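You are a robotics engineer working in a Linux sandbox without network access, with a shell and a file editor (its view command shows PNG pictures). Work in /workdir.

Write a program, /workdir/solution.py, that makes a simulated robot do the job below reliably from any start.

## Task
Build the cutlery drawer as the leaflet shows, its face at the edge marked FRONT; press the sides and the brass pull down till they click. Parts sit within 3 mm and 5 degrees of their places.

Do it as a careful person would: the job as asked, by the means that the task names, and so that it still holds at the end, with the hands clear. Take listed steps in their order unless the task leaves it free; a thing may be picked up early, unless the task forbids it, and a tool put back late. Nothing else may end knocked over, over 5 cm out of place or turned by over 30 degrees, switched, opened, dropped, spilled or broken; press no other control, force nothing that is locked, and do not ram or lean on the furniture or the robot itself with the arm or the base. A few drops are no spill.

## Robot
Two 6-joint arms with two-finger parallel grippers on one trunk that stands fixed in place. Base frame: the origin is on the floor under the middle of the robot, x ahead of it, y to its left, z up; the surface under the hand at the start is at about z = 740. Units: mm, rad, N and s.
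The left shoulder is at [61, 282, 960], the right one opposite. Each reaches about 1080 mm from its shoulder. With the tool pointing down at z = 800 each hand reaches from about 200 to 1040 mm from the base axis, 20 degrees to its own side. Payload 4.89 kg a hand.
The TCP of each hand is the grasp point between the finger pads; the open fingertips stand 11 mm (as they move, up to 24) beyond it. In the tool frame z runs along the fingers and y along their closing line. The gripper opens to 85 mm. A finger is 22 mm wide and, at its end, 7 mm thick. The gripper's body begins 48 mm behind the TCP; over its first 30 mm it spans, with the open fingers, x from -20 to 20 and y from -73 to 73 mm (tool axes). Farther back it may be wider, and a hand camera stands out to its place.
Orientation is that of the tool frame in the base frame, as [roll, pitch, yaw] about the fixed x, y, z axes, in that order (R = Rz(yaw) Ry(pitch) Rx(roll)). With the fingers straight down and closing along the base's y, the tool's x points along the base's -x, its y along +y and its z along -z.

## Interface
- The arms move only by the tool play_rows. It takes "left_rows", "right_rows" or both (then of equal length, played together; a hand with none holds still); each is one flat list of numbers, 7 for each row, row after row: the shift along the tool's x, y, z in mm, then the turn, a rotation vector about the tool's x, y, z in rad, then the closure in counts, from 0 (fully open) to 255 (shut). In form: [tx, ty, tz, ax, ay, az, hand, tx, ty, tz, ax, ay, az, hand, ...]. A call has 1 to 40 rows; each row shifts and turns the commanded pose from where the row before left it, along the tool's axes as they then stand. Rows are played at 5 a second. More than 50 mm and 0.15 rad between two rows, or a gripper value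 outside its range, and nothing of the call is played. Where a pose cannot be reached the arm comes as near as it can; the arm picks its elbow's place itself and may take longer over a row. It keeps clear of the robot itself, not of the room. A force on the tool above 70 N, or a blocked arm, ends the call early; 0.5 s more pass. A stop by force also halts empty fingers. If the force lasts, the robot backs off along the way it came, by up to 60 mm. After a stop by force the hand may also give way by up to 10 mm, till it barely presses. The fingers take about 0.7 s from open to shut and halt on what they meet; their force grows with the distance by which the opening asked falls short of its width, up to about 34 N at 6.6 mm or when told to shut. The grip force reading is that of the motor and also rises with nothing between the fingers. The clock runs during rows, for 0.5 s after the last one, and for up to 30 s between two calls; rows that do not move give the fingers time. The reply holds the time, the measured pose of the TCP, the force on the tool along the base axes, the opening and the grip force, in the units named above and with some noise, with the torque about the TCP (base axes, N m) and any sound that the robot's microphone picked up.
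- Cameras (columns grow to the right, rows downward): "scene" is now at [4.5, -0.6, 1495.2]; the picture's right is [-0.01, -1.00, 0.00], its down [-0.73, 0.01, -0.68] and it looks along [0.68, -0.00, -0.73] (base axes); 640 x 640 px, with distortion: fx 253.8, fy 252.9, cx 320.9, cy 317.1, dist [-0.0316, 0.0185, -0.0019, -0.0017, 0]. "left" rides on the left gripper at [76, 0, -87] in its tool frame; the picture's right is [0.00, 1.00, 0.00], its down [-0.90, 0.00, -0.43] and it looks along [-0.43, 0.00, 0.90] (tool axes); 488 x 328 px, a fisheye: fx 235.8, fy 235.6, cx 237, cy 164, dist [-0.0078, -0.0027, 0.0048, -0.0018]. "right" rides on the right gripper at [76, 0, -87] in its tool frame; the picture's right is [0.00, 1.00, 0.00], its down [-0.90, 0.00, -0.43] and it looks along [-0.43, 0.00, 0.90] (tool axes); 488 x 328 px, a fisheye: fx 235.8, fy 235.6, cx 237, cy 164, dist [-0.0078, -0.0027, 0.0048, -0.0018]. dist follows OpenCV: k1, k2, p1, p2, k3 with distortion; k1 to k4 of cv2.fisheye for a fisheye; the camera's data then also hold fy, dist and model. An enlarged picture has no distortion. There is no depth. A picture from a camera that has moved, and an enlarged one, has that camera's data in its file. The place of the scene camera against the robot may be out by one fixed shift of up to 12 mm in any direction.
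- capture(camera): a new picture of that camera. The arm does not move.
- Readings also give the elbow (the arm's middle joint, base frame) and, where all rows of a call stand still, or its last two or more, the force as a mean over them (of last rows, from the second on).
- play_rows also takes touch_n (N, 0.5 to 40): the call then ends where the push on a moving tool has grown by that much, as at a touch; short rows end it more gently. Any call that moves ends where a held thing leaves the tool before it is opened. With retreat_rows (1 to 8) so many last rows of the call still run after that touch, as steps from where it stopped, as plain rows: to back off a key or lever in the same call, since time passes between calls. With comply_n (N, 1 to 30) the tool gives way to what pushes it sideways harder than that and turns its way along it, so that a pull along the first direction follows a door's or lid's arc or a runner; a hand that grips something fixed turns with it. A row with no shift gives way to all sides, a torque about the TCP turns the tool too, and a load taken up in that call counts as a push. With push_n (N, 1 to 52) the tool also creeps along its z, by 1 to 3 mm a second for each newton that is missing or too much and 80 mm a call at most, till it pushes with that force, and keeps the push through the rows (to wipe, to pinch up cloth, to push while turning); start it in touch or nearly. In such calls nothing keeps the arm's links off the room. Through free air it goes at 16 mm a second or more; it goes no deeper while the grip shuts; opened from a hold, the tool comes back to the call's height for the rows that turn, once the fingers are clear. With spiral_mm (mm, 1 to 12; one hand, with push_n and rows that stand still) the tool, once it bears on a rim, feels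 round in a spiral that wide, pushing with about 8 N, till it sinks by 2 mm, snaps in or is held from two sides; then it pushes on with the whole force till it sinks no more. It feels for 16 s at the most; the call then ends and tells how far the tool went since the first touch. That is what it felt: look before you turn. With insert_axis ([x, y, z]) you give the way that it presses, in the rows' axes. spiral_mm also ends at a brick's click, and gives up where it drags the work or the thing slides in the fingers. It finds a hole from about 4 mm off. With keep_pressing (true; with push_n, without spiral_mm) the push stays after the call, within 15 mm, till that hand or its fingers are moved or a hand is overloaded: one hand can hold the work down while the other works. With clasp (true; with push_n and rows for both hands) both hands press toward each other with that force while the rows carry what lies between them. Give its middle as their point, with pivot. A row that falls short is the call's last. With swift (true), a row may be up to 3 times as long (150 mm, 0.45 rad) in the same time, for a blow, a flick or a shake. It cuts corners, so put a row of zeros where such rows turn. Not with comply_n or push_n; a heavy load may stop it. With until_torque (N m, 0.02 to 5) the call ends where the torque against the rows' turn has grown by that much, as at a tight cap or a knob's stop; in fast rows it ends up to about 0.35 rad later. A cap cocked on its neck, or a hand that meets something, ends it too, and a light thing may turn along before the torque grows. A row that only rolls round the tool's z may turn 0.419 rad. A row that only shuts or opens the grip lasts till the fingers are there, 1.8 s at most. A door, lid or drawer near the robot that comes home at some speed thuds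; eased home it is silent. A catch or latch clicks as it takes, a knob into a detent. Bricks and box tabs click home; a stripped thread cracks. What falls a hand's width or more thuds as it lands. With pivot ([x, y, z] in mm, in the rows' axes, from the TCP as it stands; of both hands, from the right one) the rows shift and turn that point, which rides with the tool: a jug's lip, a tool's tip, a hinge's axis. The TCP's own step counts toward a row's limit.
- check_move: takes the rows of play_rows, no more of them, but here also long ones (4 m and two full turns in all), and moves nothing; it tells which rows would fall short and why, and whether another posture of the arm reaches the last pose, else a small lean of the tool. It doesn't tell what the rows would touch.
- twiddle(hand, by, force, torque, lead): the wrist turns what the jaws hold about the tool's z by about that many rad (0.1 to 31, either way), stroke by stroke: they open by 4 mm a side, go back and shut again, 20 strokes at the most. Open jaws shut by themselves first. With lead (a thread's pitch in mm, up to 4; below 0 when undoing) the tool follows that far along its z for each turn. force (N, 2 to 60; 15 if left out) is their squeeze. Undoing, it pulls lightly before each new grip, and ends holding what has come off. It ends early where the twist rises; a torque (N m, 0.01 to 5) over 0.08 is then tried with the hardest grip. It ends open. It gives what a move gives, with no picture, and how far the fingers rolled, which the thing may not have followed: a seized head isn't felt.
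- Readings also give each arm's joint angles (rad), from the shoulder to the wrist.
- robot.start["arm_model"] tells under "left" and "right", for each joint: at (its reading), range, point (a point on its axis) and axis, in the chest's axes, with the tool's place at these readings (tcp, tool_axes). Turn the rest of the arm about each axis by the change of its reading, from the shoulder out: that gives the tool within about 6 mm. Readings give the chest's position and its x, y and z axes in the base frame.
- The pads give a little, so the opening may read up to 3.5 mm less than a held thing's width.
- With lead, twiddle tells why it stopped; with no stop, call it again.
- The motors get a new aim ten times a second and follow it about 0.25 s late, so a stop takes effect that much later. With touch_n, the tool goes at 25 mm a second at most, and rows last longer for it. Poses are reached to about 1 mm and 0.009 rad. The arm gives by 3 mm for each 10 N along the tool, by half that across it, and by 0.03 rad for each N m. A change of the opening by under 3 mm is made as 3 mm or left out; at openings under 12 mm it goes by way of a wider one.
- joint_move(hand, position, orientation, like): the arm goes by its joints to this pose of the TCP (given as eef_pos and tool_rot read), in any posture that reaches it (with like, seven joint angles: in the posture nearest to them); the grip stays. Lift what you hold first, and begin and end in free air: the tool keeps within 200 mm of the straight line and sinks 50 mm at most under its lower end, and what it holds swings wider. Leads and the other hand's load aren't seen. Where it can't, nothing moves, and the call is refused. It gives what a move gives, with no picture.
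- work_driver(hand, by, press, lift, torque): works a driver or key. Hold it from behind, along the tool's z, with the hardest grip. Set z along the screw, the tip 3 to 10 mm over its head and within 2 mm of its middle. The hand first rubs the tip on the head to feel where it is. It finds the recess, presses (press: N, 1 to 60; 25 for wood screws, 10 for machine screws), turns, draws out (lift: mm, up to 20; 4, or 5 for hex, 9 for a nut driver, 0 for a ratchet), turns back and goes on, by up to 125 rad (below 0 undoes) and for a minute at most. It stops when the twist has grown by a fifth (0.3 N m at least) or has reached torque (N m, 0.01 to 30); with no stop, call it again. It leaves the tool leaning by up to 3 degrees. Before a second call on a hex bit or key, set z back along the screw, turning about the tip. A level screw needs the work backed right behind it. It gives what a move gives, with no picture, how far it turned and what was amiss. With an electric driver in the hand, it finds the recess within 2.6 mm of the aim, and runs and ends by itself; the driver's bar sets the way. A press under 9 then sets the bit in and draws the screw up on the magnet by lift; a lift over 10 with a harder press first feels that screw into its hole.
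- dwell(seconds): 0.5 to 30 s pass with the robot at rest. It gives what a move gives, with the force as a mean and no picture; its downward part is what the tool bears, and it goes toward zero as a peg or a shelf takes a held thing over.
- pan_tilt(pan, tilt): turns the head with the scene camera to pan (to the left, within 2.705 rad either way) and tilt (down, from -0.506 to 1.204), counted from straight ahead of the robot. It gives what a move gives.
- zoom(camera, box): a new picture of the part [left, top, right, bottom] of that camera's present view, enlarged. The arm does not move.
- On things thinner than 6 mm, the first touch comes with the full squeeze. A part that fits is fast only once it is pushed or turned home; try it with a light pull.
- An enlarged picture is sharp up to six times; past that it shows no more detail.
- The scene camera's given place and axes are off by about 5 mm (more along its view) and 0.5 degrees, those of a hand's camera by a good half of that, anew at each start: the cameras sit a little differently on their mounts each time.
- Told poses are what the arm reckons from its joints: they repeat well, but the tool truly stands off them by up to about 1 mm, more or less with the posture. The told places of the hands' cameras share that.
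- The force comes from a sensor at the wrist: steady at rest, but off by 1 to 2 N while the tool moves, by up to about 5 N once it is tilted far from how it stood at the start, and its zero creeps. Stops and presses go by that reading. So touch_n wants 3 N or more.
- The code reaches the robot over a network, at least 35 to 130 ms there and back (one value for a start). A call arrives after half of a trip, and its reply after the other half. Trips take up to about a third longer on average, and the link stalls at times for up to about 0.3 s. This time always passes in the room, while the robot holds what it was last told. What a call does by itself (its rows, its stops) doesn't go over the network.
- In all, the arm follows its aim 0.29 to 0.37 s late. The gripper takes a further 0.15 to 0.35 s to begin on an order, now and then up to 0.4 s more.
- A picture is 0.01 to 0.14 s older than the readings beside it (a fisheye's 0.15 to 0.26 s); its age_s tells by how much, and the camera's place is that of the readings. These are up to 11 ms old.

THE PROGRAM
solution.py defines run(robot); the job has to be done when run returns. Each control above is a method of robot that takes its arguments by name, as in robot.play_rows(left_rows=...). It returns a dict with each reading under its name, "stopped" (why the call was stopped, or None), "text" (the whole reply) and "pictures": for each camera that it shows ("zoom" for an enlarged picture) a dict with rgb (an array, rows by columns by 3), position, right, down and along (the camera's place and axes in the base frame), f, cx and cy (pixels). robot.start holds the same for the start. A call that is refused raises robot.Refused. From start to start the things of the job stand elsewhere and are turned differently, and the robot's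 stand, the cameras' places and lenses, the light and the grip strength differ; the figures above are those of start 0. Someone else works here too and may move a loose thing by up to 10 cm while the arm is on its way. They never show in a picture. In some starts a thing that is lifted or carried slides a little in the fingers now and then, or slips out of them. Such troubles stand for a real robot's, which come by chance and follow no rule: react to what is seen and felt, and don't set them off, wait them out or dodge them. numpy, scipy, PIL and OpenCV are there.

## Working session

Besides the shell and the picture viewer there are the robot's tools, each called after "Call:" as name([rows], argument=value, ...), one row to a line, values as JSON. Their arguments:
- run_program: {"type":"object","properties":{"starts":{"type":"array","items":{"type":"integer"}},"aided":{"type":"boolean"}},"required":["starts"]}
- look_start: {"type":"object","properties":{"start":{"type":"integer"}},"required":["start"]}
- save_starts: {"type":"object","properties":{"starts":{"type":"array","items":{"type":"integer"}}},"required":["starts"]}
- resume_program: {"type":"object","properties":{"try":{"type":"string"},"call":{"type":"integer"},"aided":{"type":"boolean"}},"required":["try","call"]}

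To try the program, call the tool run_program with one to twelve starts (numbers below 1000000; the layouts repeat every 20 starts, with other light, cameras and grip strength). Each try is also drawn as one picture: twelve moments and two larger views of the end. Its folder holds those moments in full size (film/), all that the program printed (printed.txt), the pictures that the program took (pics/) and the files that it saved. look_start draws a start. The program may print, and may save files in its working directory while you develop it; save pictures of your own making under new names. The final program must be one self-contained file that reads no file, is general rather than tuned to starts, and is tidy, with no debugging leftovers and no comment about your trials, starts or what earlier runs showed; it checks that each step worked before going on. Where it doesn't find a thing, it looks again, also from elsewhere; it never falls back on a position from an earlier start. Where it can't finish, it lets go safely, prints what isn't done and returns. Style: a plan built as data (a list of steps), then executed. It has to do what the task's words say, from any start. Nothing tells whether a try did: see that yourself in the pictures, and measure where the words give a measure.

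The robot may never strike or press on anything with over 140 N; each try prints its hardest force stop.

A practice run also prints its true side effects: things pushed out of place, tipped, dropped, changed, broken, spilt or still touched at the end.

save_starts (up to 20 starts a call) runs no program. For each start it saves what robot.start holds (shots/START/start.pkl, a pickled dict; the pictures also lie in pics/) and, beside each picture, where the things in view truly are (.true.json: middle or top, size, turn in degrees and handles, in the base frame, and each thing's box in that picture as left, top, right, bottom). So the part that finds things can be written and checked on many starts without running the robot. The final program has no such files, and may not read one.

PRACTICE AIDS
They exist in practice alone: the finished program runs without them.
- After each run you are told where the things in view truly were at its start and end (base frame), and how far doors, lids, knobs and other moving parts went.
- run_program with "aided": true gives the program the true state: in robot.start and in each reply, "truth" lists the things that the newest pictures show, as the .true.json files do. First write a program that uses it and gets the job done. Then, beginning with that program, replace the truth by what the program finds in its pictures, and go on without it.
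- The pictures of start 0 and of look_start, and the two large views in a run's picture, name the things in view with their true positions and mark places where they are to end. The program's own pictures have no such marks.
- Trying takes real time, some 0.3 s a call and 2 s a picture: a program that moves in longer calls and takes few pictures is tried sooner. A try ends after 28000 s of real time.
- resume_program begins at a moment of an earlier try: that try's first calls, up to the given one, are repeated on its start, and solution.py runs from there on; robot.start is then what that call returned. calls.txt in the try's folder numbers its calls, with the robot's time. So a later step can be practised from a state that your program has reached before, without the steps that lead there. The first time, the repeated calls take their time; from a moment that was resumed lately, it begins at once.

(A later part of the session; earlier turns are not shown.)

```bash
cd /workdir && cat src/00_head.py src/10_geometry.py src/20_shapes.py
```

```text
"""Build the cutlery drawer of the leaflet with two arms.

The parts are found by fitting their edges to the cameras' pictures.  Every grasp and every
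way is planned against box models of the parts and of the gripper.  Lengths are in mm, angles
in rad, and a pose is a 4 x 4 matrix in the robot's base frame.
"""
import copy
import itertools
from dataclasses import dataclass, replace
from functools import cached_property, lru_cache

import cv2
import numpy as np
from scipy.spatial.transform import Rotation

HANDS = ("left", "right")


class Setback(Exception):
    """Something did not go as planned; the step may be tried again."""


# ---------------------------------------------------------------------------------------------
# Poses and boxes
# ---------------------------------------------------------------------------------------------

X, Y, Z = np.eye(3)


def unit(v):
    return v / np.maximum(np.linalg.norm(v, axis=-1, keepdims=True), 1e-9)


def make_pose(place=(0, 0, 0), turn=(0, 0, 0)):
    """The pose with this origin and this rotation vector."""
    pose = np.eye(4)
    pose[:3, :3] = cv2.Rodrigues(np.array(turn, float))[0]
    pose[:3, 3] = place
    return pose


def shift(x=0.0, y=0.0, z=0.0):
    pose = np.eye(4)
    pose[:3, 3] = x, y, z
    return pose


def spin(axis, angle):
    return make_pose(turn=np.asarray(axis) * angle)


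def inverse(pose):
    out = np.eye(4)
    out[:3, :3] = pose[:3, :3].T
    out[:3, 3] = -pose[:3, :3].T @ pose[:3, 3]
    return out


def carry(pose, points):
    """Points of a pose's own frame, in the frame that the pose is given in."""
    return np.asarray(points) @ pose[:3, :3].T + pose[:3, 3]


def rotation_vector(pose):
    return Rotation.from_matrix(pose[:3, :3]).as_rotvec()


def difference(pose, reference):
    """Shift and turn that lead from the reference to the pose, in the reference's axes."""
    step = inverse(reference) @ pose
    return np.r_[step[:3, 3], rotation_vector(step)]


def heading(pose):
    return np.arctan2(pose[1, 0], pose[0, 0])


def wrap(angle):
    return (angle + np.pi) % (2 * np.pi) - np.pi


def moved_to(pose, place):
    out = pose.copy()
    out[:3, 3] = place
    return out


def level(pose):
    """The pose without its tilt."""
    return shift(*pose[:3, 3]) @ spin(Z, heading(pose))


def within(region, points):
    """Which points lie over the rectangle, given by its least and its greatest x and y."""
    return np.all((points[..., :2] > region[0]) & (points[..., :2] < region[1]), -1)


class Boxes:
    """A set of oriented boxes."""

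    CORNERS = np.array(list(itertools.product((-1.0, 1.0), repeat=3)))

    def __init__(self, centres=(), axes=(), halves=()):
        self.centres = np.reshape(centres, (-1, 3))
        self.axes = np.reshape(axes, (-1, 3, 3))
        self.halves = np.reshape(halves, (-1, 3))

    @classmethod
    def spans(cls, *spans):
        """Boxes given as (x0, x1, y0, y1, z0, z1)."""
        ends = np.array(spans, float).reshape(-1, 3, 2)
        return cls(ends.mean(2), np.tile(np.eye(3), (len(ends), 1, 1)), np.ptp(ends, axis=2) / 2)

    @classmethod
    def bars(cls, starts, ends, widths, depths, side=X):
        """Boxes that run from the starts to the ends; their depth lies toward the side."""
        starts, ends = np.array(starts, float), np.array(ends, float)
        along = unit(ends - starts)
        across = unit(np.cross(along, side))
        halves = np.broadcast_arrays(np.linalg.norm(ends - starts, axis=1), widths, depths)
        return cls((starts + ends) / 2, np.stack([along, across, np.cross(along, across)], 2),
                   np.transpose(halves) / 2)

    def __len__(self):
        return len(self.centres)

    def __add__(self, other):
        return Boxes(np.r_[self.centres, other.centres], np.r_[self.axes, other.axes],
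                     np.r_[self.halves, other.halves])

    def __getitem__(self, which):
        return Boxes(self.centres[which], self.axes[which], self.halves[which])

    def at(self, pose):
        return Boxes(carry(pose, self.centres), pose[:3, :3] @ self.axes, self.halves)

    def grown(self, margin):
        return Boxes(self.centres, self.axes, np.maximum(self.halves + margin, 0.01))

    def corners(self):
        local = self.CORNERS * self.halves[:, None]
        return self.centres[:, None] + local @ self.axes.transpose(0, 2, 1)

    def extents(self):
        """Half sizes along the axes of the frame."""
        return (np.abs(self.axes) @ self.halves[..., None])[..., 0]

    def lowest(self):
        return (self.centres - self.extents())[:, 2].min()

    def gap(self, other, enough=40.0):
        """A lower bound on the distance to the other boxes; negative where they overlap."""
        apart = (np.abs(self.centres[:, None] - other.centres)
                 - self.extents()[:, None] - other.extents()).max(2)
        i, j = np.nonzero(apart < enough)
        if not len(i):
            return enough
        a, b = self.axes[i].transpose(0, 2, 1), other.axes[j].transpose(0, 2, 1)
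        crossed = unit(np.cross(a[:, :, None], b[:, None]).reshape(-1, 9, 3))
        lines = np.concatenate([a, b, crossed], 1)
        gaps = (np.abs(lines @ (self.centres[i] - other.centres[j])[..., None])
                - np.abs(lines @ self.axes[i]) @ self.halves[i][..., None]
                - np.abs(lines @ other.axes[j]) @ other.halves[j][..., None])[..., 0]
        gaps[np.linalg.norm(lines, axis=2) < 0.5] = -np.inf
        return min(gaps.max(1).min(), enough)

    def contain(self, points):
        """Which of the points lie inside a box."""
        local = ((points[:, None] - self.centres)[:, :, None] @ self.axes)[:, :, 0]
        return (np.abs(local) < self.halves).all(2).any(1)

    def depths(self, eye, rays):
        """How far each ray, a unit vector from the eye, goes till it meets a box."""
        depths = np.full(len(rays), np.inf)
        offsets = self.centres - eye
        misses = (offsets ** 2).sum(1) - np.maximum(rays @ offsets.T, 0) ** 2
        i, j = np.nonzero(misses < (self.halves ** 2).sum(1))
        start = -(offsets[:, None] @ self.axes)[:, 0][j]
        ways = (rays[i, None] @ self.axes[j])[:, 0]
        ways[np.abs(ways) < 1e-9] = 1e-9
        first, second = (-self.halves[j] - start) / ways, (self.halves[j] - start) / ways
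        enters, leaves = np.minimum(first, second).max(1), np.maximum(first, second).min(1)
        met = (enters < leaves) & (enters > 0)
        np.minimum.at(depths, i[met], enters[met])
        return depths

    def hide(self, eye, points):
        """Which of the points the boxes hide from the eye."""
        return self.depths(eye, unit(points - eye)) < np.linalg.norm(points - eye, axis=1)


# ---------------------------------------------------------------------------------------------
# The parts.  Each has x along its length, y across it and z up, about its middle.
# ---------------------------------------------------------------------------------------------

HALF_TURN = {"x": spin(X, np.pi), "y": spin(Y, np.pi), "z": spin(Z, np.pi)}


@dataclass
class Edges:
    """Points on a shape's edges.  The normals of the two faces that meet there are as long as
    these faces are wide.  Details are the edges that tell the shape from its likes."""
    points: np.ndarray
    tangents: np.ndarray
    normals: np.ndarray
    details: np.ndarray

    def __getitem__(self, which):
        return Edges(*(values[which] for values in vars(self).values()))

    def __add__(self, other):
        return Edges(*map(np.concatenate, zip(vars(self).values(), vars(other).values())))

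    def at(self, pose):
        turn = pose[:3, :3].T
        return Edges(carry(pose, self.points), self.tangents @ turn, self.normals @ turn,
                     self.details)


def convex_edges(solid, cuts, spacing):
    """The outer edges of what is left of the solid boxes once the cuts are taken away."""
    boxes = solid + cuts
    points, axes, owners = [], [], []
    for owner, (centre, half) in enumerate(zip(boxes.centres, boxes.halves)):
        for axis, signs in itertools.product(range(3), itertools.product((-1, 1), repeat=2)):
            count = max(int(2 * half[axis] / spacing), 2 * int(half[axis] > 1.2))
            for along in (np.arange(count) + 0.5) / max(count, 1) * 2 - 1:
                points.append(centre + half * np.roll([along, *signs], axis))
                axes.append(np.roll(np.eye(3), -axis, 0))
                owners.append(owner)
    points, axes, owners = np.array(points), np.array(axes), np.array(owners)
    sides = np.array(list(itertools.product((-1.0, 1.0), repeat=2)))
    probes = [points + 0.1 * side @ axes[:, 1:] for side in sides]
    filled = np.array([solid.contain(probe) & ~cuts.contain(probe) for probe in probes]).T
    widths = np.maximum(2 * axes[:, [2, 1]] @ boxes.halves[owners][..., None], 4)
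    normals = -sides[filled.argmax(1)][:, :, None] * axes[:, 1:] * widths
    return Edges(points, axes[:, 0], normals, owners > 0)[filled.sum(1) == 1]


def hole_rim(centre, radius):
    angles = np.linspace(0, 2 * np.pi, 12, endpoint=False)
    outward = np.c_[np.cos(angles), np.sin(angles), 0 * angles]
    return Edges(centre + radius * outward, np.cross(Z, outward),
                 np.tile(2 * radius * Z, (12, 2, 1)), np.ones(12, bool))


class Shape:
    """A kind of part: its colour, its solid boxes, the boxes to hold it by, its edges, the half
    turns that leave it alike and, if it clicks home, the places on its top to press on."""

    def __init__(self, colour, size, solid=None, cuts=(), alike="", spacing=4.0, catches=()):
        self.colour, self.half, self.catches = colour, np.array(size) / 2, catches
        self.hull = self.holds = Boxes(np.zeros(3), np.eye(3), self.half)
        self.boxes = self.hull if solid is None else Boxes.spans(*solid)
        self.edges = convex_edges(self.boxes, Boxes.spans(*cuts), spacing)
        self.symmetries = [np.eye(4)] + [HALF_TURN[axis] for axis in alike]


def grooves(size, side, places, width, depth):
    _, y, z = np.array(size) / 2
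    return [(x - width / 2, x + width / 2, side * y, side * (y - depth), -z, z) for x in places]


def board(colour, size, front_grooves=(), back_grooves=(), alike="y"):
    """A board whose corners are tapered to lead it into its grooves."""
    cuts = grooves(size, -1, front_grooves, 8.6, 4) + grooves(size, 1, back_grooves, 8.6, 4)
    shape = Shape(colour, size, cuts=cuts, alike=alike, spacing=3.0)
    points = shape.edges.points
    inside = shape.half - np.abs(points)
    near_end, near_top = np.clip(1 - inside[:, 0] / 10, 0, 1), np.clip(1 - inside[:, 2] / 8, 0, 1)
    points[:, 0] -= np.sign(points[:, 0]) * 2.0 * near_end * near_top
    points[:, 1] *= 1 - 1.4 / shape.half[1] * near_end * near_top
    return shape


def side_shape(inner_face):
    size = (270, 14, 68)
    dowels = [(x - 3.5, x + 3.5, -3.5, 3.5, -43, -34) for x in (-100, 100)]
    return Shape("pine", size, [(-135, 135, -7, 7, -34, 34), *dowels],
                 grooves(size, inner_face, (-123, 58, 123), 12.6, 5), spacing=3.0,
                 catches=((0, 0), (-100, 0), (100, 0)))


def bottom_shape():
    shape = Shape("pine", (260, 270, 12), alike="z")
    for x, y in itertools.product((-123, 123), (-100, 100)):
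        shape.edges += hole_rim((x, y, 6), 4.3)
    return shape


def face_shape():
    hooks = [(side * 95, side * 115, *span) for side in (-1, 1)
             for span in ((9.5, 32.5, 29.5, 31.5), (29, 32.5, 9.5, 29.5))]
    return Shape("white", (290, 19, 95), [(-145, 145, -9.5, 9.5, -47.5, 47.5), *hooks],
                 [(-26, 26, -9.5, 9.5, 44.5, 47.5)], spacing=3.0)


def till_shape():
    walls = [(-114, 114, side * 23, side * 28, -7, 11) for side in (-1, 1)]
    walls += [(x - 3, x + 3, -23, 23, -7, 11) for x in (-111, 0, 111)]
    shape = Shape("pine", (228, 56, 22), [(-114, 114, -28, 28, -11, -7), *walls], alike="z")
    shape.holds = shape.hull + shape.boxes[[1, 2, 4]]
    return shape


def pull_shape():
    legs = [(-25, 25, y - 1.5, y + 1.5, -8, 5) for y in (-19.5, -3, 19.5)]
    return Shape("brass", (50, 42, 16), [(-25, 25, -21, 21, 5, 8), *legs],
                 [(-25, 25, -4.6, -3.6, 7.6, 8)], spacing=2.0, catches=((0, 9), (0, 7)))


LONG_SLOTS, SHORT_SLOTS = (-58, 0, 58), (-38.7, 38.7)
SHAPES = {
    "bottom": bottom_shape(),
    "left side": side_shape(-1),
    "right side": side_shape(1),
    "inner front": board("pine", (241.4, 12, 68), back_grooves=LONG_SLOTS),
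    "back": board("pine", (241.4, 12, 68), front_grooves=SHORT_SLOTS),
    "cross divider": board("walnut", (241.4, 12, 45), LONG_SLOTS, SHORT_SLOTS),
    "long divider": board("walnut", (176.4, 8, 45), alike="xyz"),
    "short divider": board("walnut", (60.4, 8, 45), alike="xyz"),
    "face": face_shape(),
    "pull": pull_shape(),
    "till": till_shape(),
    "leaflet": Shape("white", (430, 4, 305), spacing=8.0),
}
```

```bash
cd /workdir && cat src/50_arm.py src/60_world.py
```

```text
# ---------------------------------------------------------------------------------------------
# The arms
# ---------------------------------------------------------------------------------------------

FULL_OPENING = 85.0
POINT_DOWN = np.diag([-1.0, 1.0, -1.0, 1.0])
CAMERA_MOUNT = shift(76, 0, -87) @ spin(Y, -0.445)
TURN_LIMIT = 3.02
LINK_WIDTHS = np.array([120.0, 115.0, 95.0, 90.0, 90.0, 85.0])
JOINT_CAPS = np.array([60.0, 57.0, 47.0, 45.0, 45.0, 0.0])


def tip_reach(opening):
    """How far the fingertips stand beyond the TCP."""
    return 24.0 - 57.0 * (1 - np.sqrt(1 - ((opening / 2 - 6.5) / 57.0) ** 2))


@lru_cache(maxsize=None)
def gripper_boxes(opening):
    """The gripper with its camera, in the tool frame; the first four boxes are the fingers."""
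    pad, tip = opening / 2, tip_reach(opening)
    knuckle = 57 + 5 * opening / FULL_OPENING, -63 - 24 * opening / FULL_OPENING
    layers = [(11, pad, pad + 7.5, tip - 38, tip),
              (11, pad + 3, pad + 13, tip - 38, tip - 10),
              (14, pad, pad + 21, tip - 45, tip - 38),
              (14, pad, pad + 31.5, tip - 57, tip - 45),
              (19, 7 + pad / 4, pad + 20, -60, tip - 50),
              (20, 0, knuckle[0] + 7, -95, -56)]
    spans = [(-x, x, side * y0, side * y1, z0, z1)
             for x, y0, y1, z0, z1 in layers for side in (-1, 1)]
    couplers = Boxes.bars([(0, side * (pad + 25.5), tip - 51) for side in (-1, 1)],
                          [(0, side * knuckle[0], knuckle[1]) for side in (-1, 1)], 13, 22)
    body = Boxes.spans(*spans, (-19, 19, -36, 36, -62, -51), (-30, 30, -42, 42, -88, -64),
                       (-40, 40, -44, 44, -200, -88), (-58, -30, -18, 18, -126, -79))
    camera = Boxes.spans((-13, 13, -16, 16, -30, -1), (-48, -13, -7, 7, -24, -11))
    return body + couplers + camera.at(CAMERA_MOUNT)


def look_down(place, yaw=0.0):
    return shift(*place) @ spin(Z, yaw) @ POINT_DOWN


@dataclass
class Posture:
    """How an arm stands: its reach to spare, its last joint's angle and its links' ends."""
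    spare: float
    turn: float
    links: np.ndarray

    @property
    def feasible(self):
        return self.spare > -2 and abs(self.turn) < TURN_LIMIT

    @property
    def easy(self):
        """Whether there is room left for corrections."""
        return self.spare > 4 and abs(self.turn) < TURN_LIMIT - 0.05

    @property
    def strain(self):
        return max(0, 30 - self.spare) / 25 + 10 * max(0, abs(self.turn) - TURN_LIMIT + 0.2)

    def boxes(self, overhangs=0.0):
        """The links, each longer at both ends by its overhang."""
        more = unit(np.diff(self.links, axis=0)) * np.reshape(overhangs, (-1, 1))
        return Boxes.bars(self.links[:-1] - more, self.links[1:] + more, LINK_WIDTHS, LINK_WIDTHS,
                          X + 0.3 * Y)


class Arm:
    """One arm: its kinematics, its moves and its load, whose pose in the tool frame is the hold."""

    def __init__(self, link, side):
        self.link, self.side = link, side
        self.sign = 1.0 if side == "left" else -1.0
        model = link.readings["arm_model"][side]
        points, across = np.array(model["point"]), unit(np.array(model["axis"][1]))
        in_plane = points - np.outer((points - points[0]) @ across, across)
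        tool_z = np.array(model["tool_axes"])[2]
        wrist_axis = np.array(model["axis"][5])
        wrist = points[5] + wrist_axis * ((points[6] - points[5]) @ wrist_axis)
        self.base = np.array(link.readings["chest position"]) + points[0]
        self.upper = np.linalg.norm(in_plane[3] - in_plane[1])
        self.fore = np.linalg.norm(in_plane[4] - in_plane[3])
        self.offset = (wrist - points[0]) @ across
        self.wrist_length = abs((wrist - points[4]) @ wrist_axis)
        self.tool_length = abs((model["tcp"] - wrist) @ tool_z)
        self.aim, self.closure = self.pose, 0
        self.load, self.hold, self.grasp = None, None, None

    @property
    def pose(self):
        pose = shift(*self.link.readings[f"{self.side}_eef_pos"])
        angles = self.link.readings[f"{self.side}_tool_rot"]
        pose[:3, :3] = Rotation.from_euler("xyz", angles).as_matrix()
        return pose

    @property
    def opening(self):
        return self.link.readings[f"{self.side}_gripper_width"]

    @property
    def force(self):
        return np.array(self.link.readings[f"{self.side}_force"])

    def boxes(self, overhangs=0.0):
        gripper = gripper_boxes(round(self.opening)).at(self.pose)
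        return gripper + self.posture(self.pose).boxes(overhangs)

    def moving(self):
        """The boxes of the gripper and its load, in the tool frame."""
        gripper = gripper_boxes(round(self.opening))
        return gripper + self.load.shape.boxes.at(self.hold) if self.load else gripper

    def posture(self, pose):
        """The elbow-up posture that gives this pose."""
        wrist = pose[:3, 3] - self.tool_length * pose[:3, 2] - self.base
        radius = max(np.hypot(*wrist[:2]), 200.0)
        azimuth = np.arctan2(wrist[1], wrist[0]) - np.arcsin(self.offset / radius)
        ahead = np.array([np.cos(azimuth), np.sin(azimuth), 0.0])
        across = np.array([-ahead[1], ahead[0], 0.0])
        tool_ahead, tool_up = pose[:3, 2] @ ahead, pose[2, 2]
        bend = np.hypot(tool_ahead, tool_up)
        wrist_axis = (tool_ahead * Z - tool_up * ahead) / max(bend, 1e-6)
        end = wrist - self.wrist_length * wrist_axis - self.offset * across
        span = np.linalg.norm(end)
        spare = min(self.upper + self.fore - 4 - span, span - 260, 400 * (bend - 0.45))
        cosine = (span ** 2 + self.upper ** 2 - self.fore ** 2) / (2 * span * self.upper)
        rise = np.arctan2(end[2], end @ ahead) + np.arccos(np.clip(cosine, -1, 1))
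        elbow = self.upper * (np.cos(rise) * ahead + np.sin(rise) * Z)
        inside = self.offset * across
        links = self.base + np.array([inside, elbow + inside, elbow, end, end + inside, wrist,
                                      wrist + 140 * pose[:3, 2]])
        turn = np.arctan2(wrist_axis @ pose[:3, 1], -wrist_axis @ pose[:3, 0])
        return Posture(spare, turn, links)

    def way(self, start, goal, step=45.0, turn_step=0.13):
        """Poses on the straight way to the goal; the wrist turns round the side it has room on."""
        axis = np.cross(start[:3, 2], goal[:3, 2])
        swing = unit(axis) * np.arctan2(np.linalg.norm(axis), start[:3, 2] @ goal[:3, 2])
        twist = heading(inverse(make_pose(turn=swing) @ start) @ goal)
        by_joint = self.posture(goal).turn - self.posture(start).turn
        twist += 2 * np.pi * round((by_joint - twist) / (2 * np.pi))
        travel = goal[:3, 3] - start[:3, 3]
        count = int(max(1, np.ceil(np.linalg.norm(travel) / step),
                        np.ceil(np.hypot(twist, np.linalg.norm(swing)) / turn_step)))
        return [moved_to(make_pose(turn=swing * t) @ start @ spin(Z, twist * t),
                         start[:3, 3] + travel * t) for t in np.arange(1, count + 1) / count]

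    def rows(self, poses):
        """The rows that lead through the poses, with the aim that each one leaves."""
        rows, aims, aim = [], [], self.aim
        for pose in poses:
            step = difference(pose, aim)
            step = np.r_[step[:3].round(1), step[3:].round(4)]
            aim = aim @ make_pose(step[:3], step[3:])
            rows.append([*map(float, step), self.closure])
            aims.append(aim)
        return rows, aims

    def play(self, poses, **options):
        """Move through the poses; returns why the move was stopped, or None."""
        for first in range(0, len(poses), 40):
            rows, aims = self.rows(poses[first:first + 40])
            reply = self.link.call("play_rows", **{f"{self.side}_rows": sum(rows, [])}, **options)
            self.aim = self.pose if reply["stopped"] or "push_n" in options else aims[-1]
            if self.load:
                self.follow_load(reply["stopped"] or "")
            if reply["stopped"]:
                return reply["stopped"]
        return None

    def follow_load(self, stop):
        self.load.pose = self.pose @ self.hold
        if "left the tool" in stop or self.opening < self.grasp.width - 4.5:
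            part, self.load = self.load, None
            part.lose()
            raise Setback(f"the {part.name} slipped out of the {self.side} hand")

    def move(self, *goals, step=45.0):
        """Go through free air, on straight ways through the goals, and come to rest at the last."""
        poses = [self.aim]
        for goal in goals:
            poses += self.way(poses[-1], goal, step)
        for _ in range(3):
            stopped = self.play(poses[1:] + poses[-1:])
            if stopped:
                raise Setback(f"the {self.side} hand was stopped: {stopped}")
            astray = np.abs(difference(self.pose, goals[-1]))
            if astray[:3].max() < 1.0 and astray[3:].max() < 0.009:
                return
            self.aim = self.pose
            poses = [self.aim, *self.way(self.aim, goals[-1])]
        if astray[:3].max() > 6:
            raise Setback(f"the {self.side} hand fell short of its goal")

    def touch(self, goal, force):
        """Go slowly toward the goal; returns whether something was met on the way."""
        return self.play(self.way(self.aim, goal, 4.0), touch_n=force) is not None

    def set_opening(self, opening):
        closure = int(round(255 * (1 - np.clip(opening / FULL_OPENING, 0, 1))))
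        if closure != self.closure:
            self.closure = closure
            self.play([self.aim])


class Link:
    """The line to the robot; it keeps the newest readings, and counts the catches that hold."""

    def __init__(self, robot):
        self.robot = robot
        self.readings = dict(robot.start)
        self.latched = 0

    def call(self, control, **arguments):
        try:
            reply = getattr(self.robot, control)(**arguments)
        except self.robot.Refused as refusal:
            raise Setback(f"{control} was refused: {refusal}") from refusal
        self.readings.update(reply)
        heard = reply["text"].partition("heard:")[2].partition("\n")[0]
        self.latched += heard.count("snap") + heard.count("click") - heard.count("pop")
        return reply


# ---------------------------------------------------------------------------------------------
# What is known of the things on the table
# ---------------------------------------------------------------------------------------------

RACK_FLOOR, RACK_HEIGHT = 10.0, 22.0


def seat(name, x, y, foot=12.0, yaw=0.0):
    """A part's pose in the bottom's frame: x to the right, y away from the edge marked FRONT."""
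    return shift(x, y, foot - 6 + SHAPES[name].half[2]) @ spin(Z, yaw)


@dataclass(eq=False)
class Part:
    """A thing with its pose, None while that isn't known, and its seat once it is built in."""
    name: str
    pose: np.ndarray = None
    seat: np.ndarray = None
    last_pose: np.ndarray = None

    @property
    def shape(self):
        return SHAPES[self.name]

    def boxes(self):
        return self.shape.boxes.at(self.pose)

    def lose(self):
        self.last_pose, self.pose, self.seat = self.pose, None, None


def joined(boxes):
    return sum(boxes, Boxes())


def upright(shape, pose):
    """Of the poses that leave the shape alike, the one whose z points most upward."""
    return max((pose @ turn for turn in shape.symmetries), key=lambda alike: round(alike[2, 2], 1))


def squared(pose):
    """The pose, turned so that the axis that is nearest to the upright is truly upright."""
    axis = pose[:3, np.abs(pose[2, :3]).argmax()]
    turn = np.cross(axis * np.sign(axis[2]), Z)
    return moved_to(spin(unit(turn), np.arcsin(np.linalg.norm(turn))) @ pose, pose[:3, 3])


def nearest_alike(shape, pose, other):
    """Of the poses that leave the shape alike, the one nearest to the other."""
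    likes = (pose @ turn for turn in shape.symmetries)
    return min(likes, key=lambda alike: apart(shape, alike, other))


def apart(shape, pose, other):
    """How far the shape's corners move, at the most, from one pose to the other."""
    corners = shape.hull.corners()[0]
    return np.linalg.norm(carry(pose, corners) - carry(other, corners), axis=1).max()


def settled(shape, pose):
    """The pose, set squarely on the table or in a rack if it nearly is, and never too low."""
    square = squared(pose)
    rests = [shift(z=TABLE + floor - shape.hull.at(square).lowest()) @ square
             for floor in (0, RACK_FLOOR)]
    rest = min(rests, key=lambda rest: apart(shape, rest, pose))
    if apart(shape, rest, pose) < 5.5:
        return rest
    return shift(z=max(0, TABLE - shape.boxes.at(pose).lowest())) @ pose


def rack_slot(shape, pose):
    """The piece of rack under a part that stands in one."""
    foot = pose[2, 3] - shape.half[2] - TABLE
    if abs(pose[2, 2]) < 0.999 or abs(foot - RACK_FLOOR) > 3.5 or shape.half[1] > 10:
        return Boxes()
    length, width = min(shape.half[0] + 5, 66), shape.half[1] + 8
    slot = Boxes.spans((-length, length, -width, width, 0, RACK_HEIGHT))
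    return slot.at(shift(*pose[:2, 3], TABLE) @ spin(Z, heading(pose)))


class World:
    """The parts, the leaflet, the racks and the table's extent."""

    def __init__(self, names):
        self.bottom, self.leaflet = Part("bottom", seat=np.eye(4)), Part("leaflet")
        self.parts = [self.bottom] + [Part(name) for name in names]
        self.racks, self.drawer_doubted = Boxes(), False
        self.table = np.array([[400.0, -650.0], [1300.0, 650.0]])

    @property
    def built(self):
        return [part for part in self.parts if part.seat is not None]

    @property
    def loose(self):
        return [part for part in self.parts if part.seat is None and part.pose is not None]

    def next_part(self, name):
        """A part of this name that isn't built in yet."""
        return next(part for part in self.parts if part.name == name and part.seat is None)

    def solids(self, without=()):
        """The boxes of the parts and the leaflet."""
        boxes = joined(part.boxes() for part in self.parts
                       if part.pose is not None and part not in without)
        if self.leaflet.pose is None or self.leaflet in without:
            return boxes
        foot = self.leaflet.pose @ shift(z=-self.leaflet.shape.half[2])
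        prop = Boxes.spans((-215, 215, 80, 220, 0, 110)).at(
            shift(*foot[:3, 3]) @ spin(Z, heading(foot)))
        return boxes + self.leaflet.boxes().grown(10) + prop

    def obstacles(self, without=()):
        return self.solids(without) + self.racks

    def racked(self, part):
        slot = rack_slot(part.shape, part.pose)
        return len(slot) > 0 and slot.grown(-6).gap(self.racks) < 0

    def on_table(self, boxes, margin):
        return within(self.table + [[margin], [-margin]], boxes.corners()).all()

    def around(self, place, distance):
        """The region of the table that lies round a place."""
        return np.clip(place[:2] + [[-distance], [distance]], *self.table)

    def set_drawer(self, pose):
        for part in self.built:
            part.pose = pose @ part.seat

    def drawer(self):
        """The bottom and what is built on it, as one shape without the edges in its joints."""
        shape = copy.copy(self.bottom.shape)
        solids = [part.shape.boxes.at(part.seat) for part in self.built]
        shape.boxes, shape.edges = joined(solids), shape.edges[:0]
        for index, part in enumerate(self.built):
            edges = part.shape.edges.at(part.seat)
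            others = joined(solids[:index] + solids[index + 1:]).grown(1.5)
            shape.edges += edges[~others.contain(edges.points)]
        return shape

    def imagined(self):
        """A copy to try plans in."""
        other = copy.copy(self)
        other.parts = [copy.copy(part) for part in self.parts]
        other.bottom = other.parts[0]
        return other
```

```bash
cd /workdir && cat src/70_planning.py
```

```text
# ---------------------------------------------------------------------------------------------
# Planning of grasps, ways and places
# ---------------------------------------------------------------------------------------------

WIDEST_GRASP = 70.0
GRASP_DEPTHS = (32.0, 24.0, 17.0, 13.5)
GRASP_TILTS = (0.0, -0.17, 0.17, -0.35, 0.35, -0.52, 0.52, -0.7, 0.7)
GRASP_OFFSETS = (0.0, -20.0, 20.0, -40.0, 40.0, -70.0, 70.0)
TRAVEL_MARGIN = 20.0


@dataclass
class Grasp:
    """The tool's pose in the part's frame, the width held and the opening to come with."""
    tool: np.ndarray
    width: float
    opening: int
    cost: float


@lru_cache(maxsize=None)
def grasps(name, axis, sign):
    """The grasps that come at the shape along one of its axes, the firmest first."""
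    shape, found = SHAPES[name], []
    inward = sign * np.eye(3)[axis]
    for centre, half in zip(shape.holds.centres, shape.holds.halves):
        deepest = 2 * half[axis] - 2
        depths = sorted({min(depth, deepest) for depth in GRASP_DEPTHS})
        for closing, flip in itertools.product({0, 1, 2} - {axis}, (1, -1)):
            width, across = 2 * half[closing], flip * np.eye(3)[closing]
            along = np.cross(across, inward)
            frame = np.eye(4)
            frame[:3] = np.column_stack([along, across, inward, centre - half[axis] * inward])
            for depth, tilt, offset in itertools.product(depths, GRASP_TILTS, GRASP_OFFSETS):
                if width > WIDEST_GRASP or abs(offset) > max(abs(half @ along) - 25, 0):
                    continue
                tip = shift(offset + depth / 2 * np.tan(tilt), 0, depth - 11 * abs(np.sin(tilt)))
                tool = frame @ tip @ spin(Y, tilt) @ shift(z=-tip_reach(width))
                cost = (6 * abs(tilt) + abs(offset) / 14 + (depths[-1] - depth) / 7
                        + abs(centre @ across) / 20)
                found.append(Grasp(tool, width, int(width + (18 if width > 15 else 14)), cost))
                found.append(Grasp(tool, width, int(width + 8), cost + 1.5))
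    return sorted(found, key=lambda grasp: grasp.cost)


def grasps_from_above(part):
    axis = int(np.abs(part.pose[2, :3]).argmax())
    return grasps(part.name, axis, -np.sign(part.pose[2, axis]))


def raised(pose, height):
    return shift(z=height) @ pose


def clearance(boxes, obstacles):
    return min(boxes.gap(obstacles), boxes.lowest() - TABLE)


def free_height(boxes, obstacles, margin):
    """How far the boxes have to rise to be clear of the obstacles."""
    return next((height for height in np.arange(margin, 200.0, 2.0)
                 if boxes.at(shift(z=height)).gap(obstacles) >= margin), 200.0)


def holder(arms, part):
    return next((arm for arm in arms if arm.load is part), None)


class Spot:
    """A pose at which a part is to be taken or let go, with the obstacles there."""

    def __init__(self, shape, pose, obstacles):
        self.pose, self.own, self.obstacles = pose, shape.boxes.at(pose), obstacles
        self.lift = free_height(self.own, obstacles, 6.0) + 12

    def cost(self, arm, grasp):
        """What it costs the arm to use this grasp here; infinite if it can't."""
        tool, strain = self.pose @ grasp.tool, 0.0
        for pose in (tool, raised(tool, self.lift), tool @ shift(z=-60)):
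            posture = arm.posture(pose)
            strain = max(strain, posture.strain)
            if tool[2, 2] > -0.7 or not posture.easy:
                return np.inf
        gripper = gripper_boxes(grasp.opening)
        if (gripper.at(tool).gap(self.own) < 1
                or gripper_boxes(round(grasp.width)).at(tool).lowest() < TABLE + 1):
            return np.inf
        hand = joined(gripper.at(tool @ shift(z=-back)) for back in (0, 20, 45))
        room = (hand + arm.posture(tool).boxes().grown(12)).gap(self.obstacles, 6.0)
        return strain + max(0, 6 - room) / 2 if room > 1.2 else np.inf


@dataclass
class Transfer:
    """Which arm holds a part, how, and the pose at which it takes it or lets go of it."""
    arm: Arm
    grasp: Grasp
    goal: np.ndarray
    cost: float


def ways_to_hold(arms, obstacles, part):
    """The ways to take the part where it is, the firmest first; or the way it is held."""
    arm = holder(arms, part)
    if arm:
        yield Transfer(arm, replace(arm.grasp, tool=inverse(arm.hold), cost=0.0), part.pose, 0.0)
        return
    spot = Spot(part.shape, part.pose, obstacles)
    for grasp, arm in itertools.product(grasps_from_above(part), arms):
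        cost = grasp.cost + spot.cost(arm, grasp)
        if np.isfinite(cost):
            yield Transfer(arm, grasp, part.pose, cost)


def ways_to_seat(arms, obstacles, name, goal):
    """The ways to hold a part at its goal, or at a pose that is alike."""
    for turn in SHAPES[name].symmetries:
        yield from ways_to_hold(arms, obstacles, Part(name, goal @ turn))


def plan_transfer(arms, world, part, goal, holds=None):
    """The best way to take the part to the goal, or to a pose that is alike; or None."""
    obstacles = world.obstacles(without=[part])
    spots = [Spot(part.shape, goal @ turn, obstacles) for turn in part.shape.symmetries]
    best = Transfer(None, None, None, np.inf)
    for hold in ways_to_hold(arms, obstacles, part) if holds is None else holds:
        arm, grasp = hold.arm, hold.grasp
        if grasp.cost > best.cost:
            break
        for spot in spots:
            turns = [arm.posture(pose @ grasp.tool).turn for pose in (part.pose, spot.pose)]
            cost = hold.cost + spot.cost(arm, grasp) + 0.15 * abs(turns[1] - turns[0])
            if cost < best.cost:
                best = Transfer(arm, grasp, spot.pose, cost)
    return best if best.arm else None


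def varied(holds, count):
    """The best of the holds, but only one for each place and slant of a hand."""
    chosen = {}
    for hold in sorted(holds, key=lambda hold: hold.cost):
        tool = hold.grasp.tool
        mark = *np.rint(tool[:3, :3].ravel() * 2), *np.rint(tool[:3, 3] @ tool[:3, :2] / 15)
        chosen.setdefault((hold.arm.side, *mark), hold)
    return list(chosen.values())[:count]


def plan_meeting(world, part, giver, taker):
    """A pose of the part above the table at which both hands can hold it; None if there is none."""
    tools = giver.grasp.tool, taker.grasp.tool
    across = unit(carry(tools[1], -240 * Z) - carry(tools[0], -240 * Z))
    down = tools[0][:3, 2] + tools[1][:3, 2] - 0.1 * tools[0][:3, 0]
    ahead = unit(np.cross(down, across))
    frame = np.eye(4)
    frame[:3, :3] = np.column_stack([ahead, across, np.cross(ahead, across)])
    facing = spin(Z, np.pi * (giver.arm.sign > 0)) @ inverse(frame)
    obstacles = world.obstacles(without=[part])
    leans = sorted(itertools.product((0, -0.4, 0.4), (0, -0.4, 0.4), (0, -0.4, 0.4, -0.8, 0.8)),
                   key=np.linalg.norm)
    for height, lean, ahead in itertools.product((140, 190, 250), leans, (170, 90)):
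        pose = make_pose((world.table[0, 0] + ahead, 0, TABLE + height), lean) @ facing
        sides = []
        for hold in (giver, taker):
            poses = [pose @ hold.grasp.tool @ shift(z=-back) for back in (0, 110)]
            postures = [hold.arm.posture(tool) for tool in poses]
            if all(posture.easy and posture.strain < 0.5 for posture in postures):
                sides.append((joined(gripper_boxes(hold.grasp.opening).at(tool) for tool in poses),
                              joined(posture.boxes() for posture in postures)))
        if len(sides) == 2 and sides[0][1].gap(sides[1][1]) > 30 and clearance(
                joined([*sides[0], *sides[1], part.shape.boxes.at(pose)]), obstacles) > 30:
            return pose
    return None


def plan_handover(arms, world, part, goal):
    """How one hand takes the part, where it passes it on, and how the other seats it; or None."""
    obstacles = world.obstacles(without=[part])
    pairs = itertools.product(varied(ways_to_hold(arms, obstacles, part), 60),
                              varied(ways_to_seat(arms, obstacles, part.name, goal), 60))
    tried = 0
    for giver, taker in sorted(pairs, key=lambda pair: pair[0].cost + pair[1].cost):
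        hands = (joined(gripper_boxes(hold.grasp.opening).at(hold.grasp.tool @ shift(z=-back))
                        for back in (0, 25, 50)) for hold in (giver, taker))
        if giver.arm is not taker.arm and tried < 30 and Boxes.gap(*hands, 13.0) > 12:
            meeting, tried = plan_meeting(world, part, giver, taker), tried + 1
            if meeting is not None:
                return giver, meeting, taker
    return None


def finished_drawer(steps):
    return SHAPES["bottom"].boxes + joined(SHAPES[step.part].boxes.at(step.seat) for step in steps)


def reach_to_spare(arm, name, pose, lift):
    """The arm's spare reach with the tool pointing down at the part's top, lifted."""
    return arm.posture(look_down(pose[:3, 3] + (SHAPES[name].half[2] + lift) * Z)).spare


def swept(boxes, start, goal):
    """The boxes at several points of a straight push from the start to the goal."""
    return joined(boxes.at(moved_to(start, place))
                  for place in np.linspace(start[:3, 3], goal[:3, 3], 5))


def in_the_way(world, site, steps):
    """The loose parts that would hinder the bottom's way to the site or the work there."""
    path = swept(world.bottom.shape.boxes, world.bottom.pose, site)
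    drawer = finished_drawer(steps).at(site)
    return [part for part in world.loose if not world.racked(part)
            and (part.boxes().gap(path) < 12 or part.boxes().gap(drawer, 80) < 50)]


def rehearse(arms, world, site, steps):
    """The cost of all transfers with the bottom at the site."""
    world, total = world.imagined(), 0.0
    for part in in_the_way(world, site, steps):
        part.pose = None
    world.set_drawer(site)
    for step in steps:
        part, goal = world.next_part(step.part), site @ step.seat
        if not any(ways_to_seat(arms, world.obstacles(without=[part]), part.name, goal)):
            total += 100
        elif part.pose is not None:
            transfer = plan_transfer(arms, world, part, goal)
            total += min(transfer.cost if transfer else np.inf, 20 if world.racked(part) else 8)
        part.pose, part.seat = goal, step.seat
    return total


def plan_site(arms, world, steps):
    """Where on the table the arms can best build the drawer."""
    start, finished, bottom = world.bottom.pose, finished_drawer(steps), world.bottom.shape.boxes
    movable = [part for part in world.loose if not world.racked(part)]
    fixed = world.obstacles(without=[world.bottom, *movable])
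    room = min(bottom.at(start).gap(fixed) - 2, 10)
    fetchers = {part.name: [arm for arm in arms if reach_to_spare(arm, part.name, part.pose, 0) > 0]
                for part in world.loose if part not in movable}
    options = []
    for dx, dy in itertools.product(range(0, -300, -12), range(-120, 121, 20)):
        site = shift(dx, dy) @ start
        overhang = world.table[0, 0] - bottom.at(site).corners()[..., 0].min()
        if (dx or dy) and (overhang > 15 or swept(bottom, start, site).gap(fixed) < room):
            continue
        spares = np.array([max(reach_to_spare(arm, step.part, site @ step.seat, 70)
                               for arm in fetchers.get(step.part) or arms) for step in steps])
        cost = (np.sum(np.maximum(25 - spares, 0) ** 2) / 600 + max(0, overhang + 10) / 12
                + max(0, 40 - finished.at(site).gap(fixed)) / 8 + np.hypot(dx, dy) / 100
                + 2 * bool(dx or dy) + 3 * len(in_the_way(world, site, steps)))
        options.append((cost, site))
    options.sort(key=lambda option: option[0])
    best, least = start, np.inf
    for cost, site in options[:40:2]:
        if cost > options[0][0] + (least - 20) / 4 + 1:
            break
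        total = cost + rehearse(arms, world, site, steps)
        if total < least:
            best, least = site, total
    return best


def plan_parking(arms, world, part, keep_clear, onward=None):
    """A transfer that sets the part down, as it stands, at a free spot; if an onward goal is
    given, at one from which it can be taken there."""
    obstacles = world.obstacles(without=[part])
    holds = varied(ways_to_hold(arms, obstacles, part), 40)
    holds.sort(key=lambda hold: hold.grasp.cost)
    arm = holder(arms, part)
    rest = moved_to(squared(POINT_DOWN @ arm.hold if arm else part.pose), (0, 0, 0))
    rest = spin(Z, heading(part.pose) - heading(rest)) @ rest
    rest = raised(rest, TABLE - part.shape.boxes.at(rest).lowest())
    topples = part.shape.hull.at(rest).lowest() > TABLE + 1
    seatings = holds if onward is None else list(ways_to_seat(arms, obstacles, part.name, onward))
    if not holds or not seatings or (topples and onward is not None):
        return None
    bases = [np.array([arm.base[:2] for arm in {way.arm for way in ways}])
             for ways in (holds, seatings)]
    spots = []
    for x, y in itertools.product(range(440, 960, 25), range(-700, 701, 35)):
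        remoteness = max(np.linalg.norm(group - (x, y), axis=1).min() for group in bases)
        cost = np.linalg.norm(part.pose[:2, 3] - (x, y)) + 2 * max(0, remoteness - 750)
        if remoteness < 950:
            spots += [(cost + 30 * abs(turn), x, y, turn) for turn in np.arange(-3, 5) * np.pi / 4]

    def leads_on(pose):
        holds_there = ways_to_hold(arms, obstacles, Part(part.name, pose))
        return plan_transfer(arms, world, part, onward, holds_there) is not None

    taken = obstacles + keep_clear
    for margin in (65.0, 40.0, 25.0):
        poses = (shift(x, y) @ spin(Z, turn) @ rest for _, x, y, turn in sorted(spots))
        free = (pose for pose in poses for boxes in [part.shape.hull.at(pose)]
                if world.on_table(boxes, 25) and boxes.gap(taken, margin) == margin)
        for pose in itertools.islice(free, 0, 180, 3):
            transfer = plan_transfer(arms, world, part, pose, holds)
            if transfer and (onward is None or leads_on(transfer.goal)):
                return transfer
    return None


def toward_base(arm, place):
    return unit((arm.base - place) * (1, 1, 0))


def leaning_out(arm, place, lean, turn, aside=0.0):
    """The tool at a place, pointing down but for leans away from the arm's base and aside."""
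    outward = -toward_base(arm, place)
    tool = look_down((0, 0, 0), np.arctan2(outward[1], outward[0]) + turn)
    return moved_to(make_pose(turn=lean * np.cross(outward, Z) + aside * outward) @ tool, place)


def viewpoint(arm, target, distance, turn, obstacles):
    """A pose of the tool, well above the table, from which its camera looks at the target."""
    moving = arm.moving() if arm.load else gripper_boxes(FULL_OPENING)
    for lean in np.arange(0, 0.85, 0.05):
        pose = leaning_out(arm, target, lean, turn)
        pose = moved_to(pose, 2 * target - carry(pose @ CAMERA_MOUNT, distance * Z))
        pose = raised(pose, max(0, TABLE + 138 - moving.at(pose).lowest()))
        if arm.posture(pose).easy and moving.at(pose).gap(obstacles) > 25:
            return pose
    return None


def plan_fingertip(arms, places, obstacles):
    """An arm and a pose that sets its shut fingertips on the first of the places, with room to
    carry them on to the others; None if there is none."""
    options = []
    for arm, lean, aside, turn in itertools.product(
            arms, np.arange(7) / 10, (0, -0.3, 0.3), np.arange(-4, 5) / 2):
        pose = leaning_out(arm, places[0], lean, turn, aside) @ shift(z=-tip_reach(0))
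        poses = [shift(*(place - places[0])) @ pose for place in places]
        postures = [arm.posture(raised(pose, height)) for pose in poses for height in (-15, 30)]
        if all(posture.easy for posture in postures):
            hand = joined(gripper_boxes(0).at(raised(pose, 8)) for pose in poses)
            room = (hand + postures[0].boxes().grown(8)).gap(obstacles, 6.0)
            cost = (8 * np.hypot(lean, aside) + max(posture.strain for posture in postures) - room
                    + 0.1 * abs(postures[0].turn - arm.posture(arm.pose).turn)
                    + np.linalg.norm(arm.pose[:3, 3] - places[0]) / 400)
            options += [(cost, arm, pose)] if room > 0 else []
    return min(options, key=lambda option: option[0])[1:] if options else None


def top_of(part):
    """The middle of the part's upper face."""
    return part.pose[:3, 3] + part.shape.half[np.abs(part.pose[2, :3]).argmax()] * Z


def plan_drag(arms, world, part):
    """A shift over the table that brings a part to where it is easier to take; or None."""
    obstacles, boxes, options = world.obstacles(without=[part]), part.shape.hull, []
    room = min(part.boxes().gap(obstacles) - 1, 12)

    def cost_at(pose):
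        holds = ways_to_hold(arms, obstacles.grown(8), Part(part.name, pose))
        return min((hold.cost for hold in itertools.islice(holds, 8)), default=np.inf)

    for angle, length in itertools.product(np.arange(12) * np.pi / 6, (50, 90, 140)):
        way = length * spin(Z, angle)[:3, 0]
        goal = shift(*way) @ part.pose
        path = swept(boxes, part.pose, goal)
        if world.on_table(boxes.at(goal), 25) and path.gap(obstacles) >= room:
            options.append((cost_at(goal) + length / 100, way))
    top, present = top_of(part), cost_at(part.pose)
    return next((way for cost, way in sorted(options, key=lambda option: option[0])
                 if cost < present and plan_fingertip(arms, [top, top + way], obstacles)), None)


def within_reach(arm, pose):
    """The pose, drawn toward the arm's base till the arm reaches it."""
    for distance in range(0, 400, 10):
        nearer = shift(*(distance * toward_base(arm, pose[:3, 3]))) @ pose
        if arm.posture(nearer).spare > 8:
            return nearer
    return pose


def plan_route(arm, goal, obstacles):
    """Poses to go through to the goal, low but clear of the obstacles; None if there are none."""
    start, moving = arm.aim, arm.moving()
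    ends = [(end[:3, 3], max(clearance(moving.at(end), obstacles), 0)) for end in (start, goal)]

    def free(pose):
        posture = arm.posture(pose)
        wanted = min(gap - 1 + max(0, np.linalg.norm(pose[:3, 3] - place) - 60) / 4
                     for place, gap in ends)
        return (posture.feasible and posture.boxes().gap(obstacles) > 10
                and clearance(moving.at(pose), obstacles) >= min(wanted, TRAVEL_MARGIN))

    def passable(corners):
        ways = (arm.way(first, second, 25.0, 0.12) for first, second in zip(corners, corners[1:]))
        return all(free(pose) for way in ways for pose in way)

    def routes():
        yield [goal]
        heights = np.arange(min(start[2, 3], goal[2, 3]), 1150, 12.0)
        overheads = [[within_reach(arm, raised(end, max(0, height - end[2, 3])))
                      for end in (start, goal)] for height in heights]
        for first, last in overheads:
            way = arm.way(first, last)
            middle = way[len(way) // 2]
            yield [first, last, goal]
            yield [first, shift(*(100 * toward_base(arm, middle[:3, 3]))) @ middle, last, goal]
        random = np.random.default_rng(0)
        for first, last in random.choice(overheads + [[start, goal]], 150):
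            turned, moved = random.choice([first, *arm.way(first, last)], 2)
            detour = moved_to(turned, moved[:3, 3] + random.uniform((-200, -200, 0), 200))
            yield [first, detour, last, goal]

    return next((corners for corners in routes() if passable([start, *corners])), None)
```

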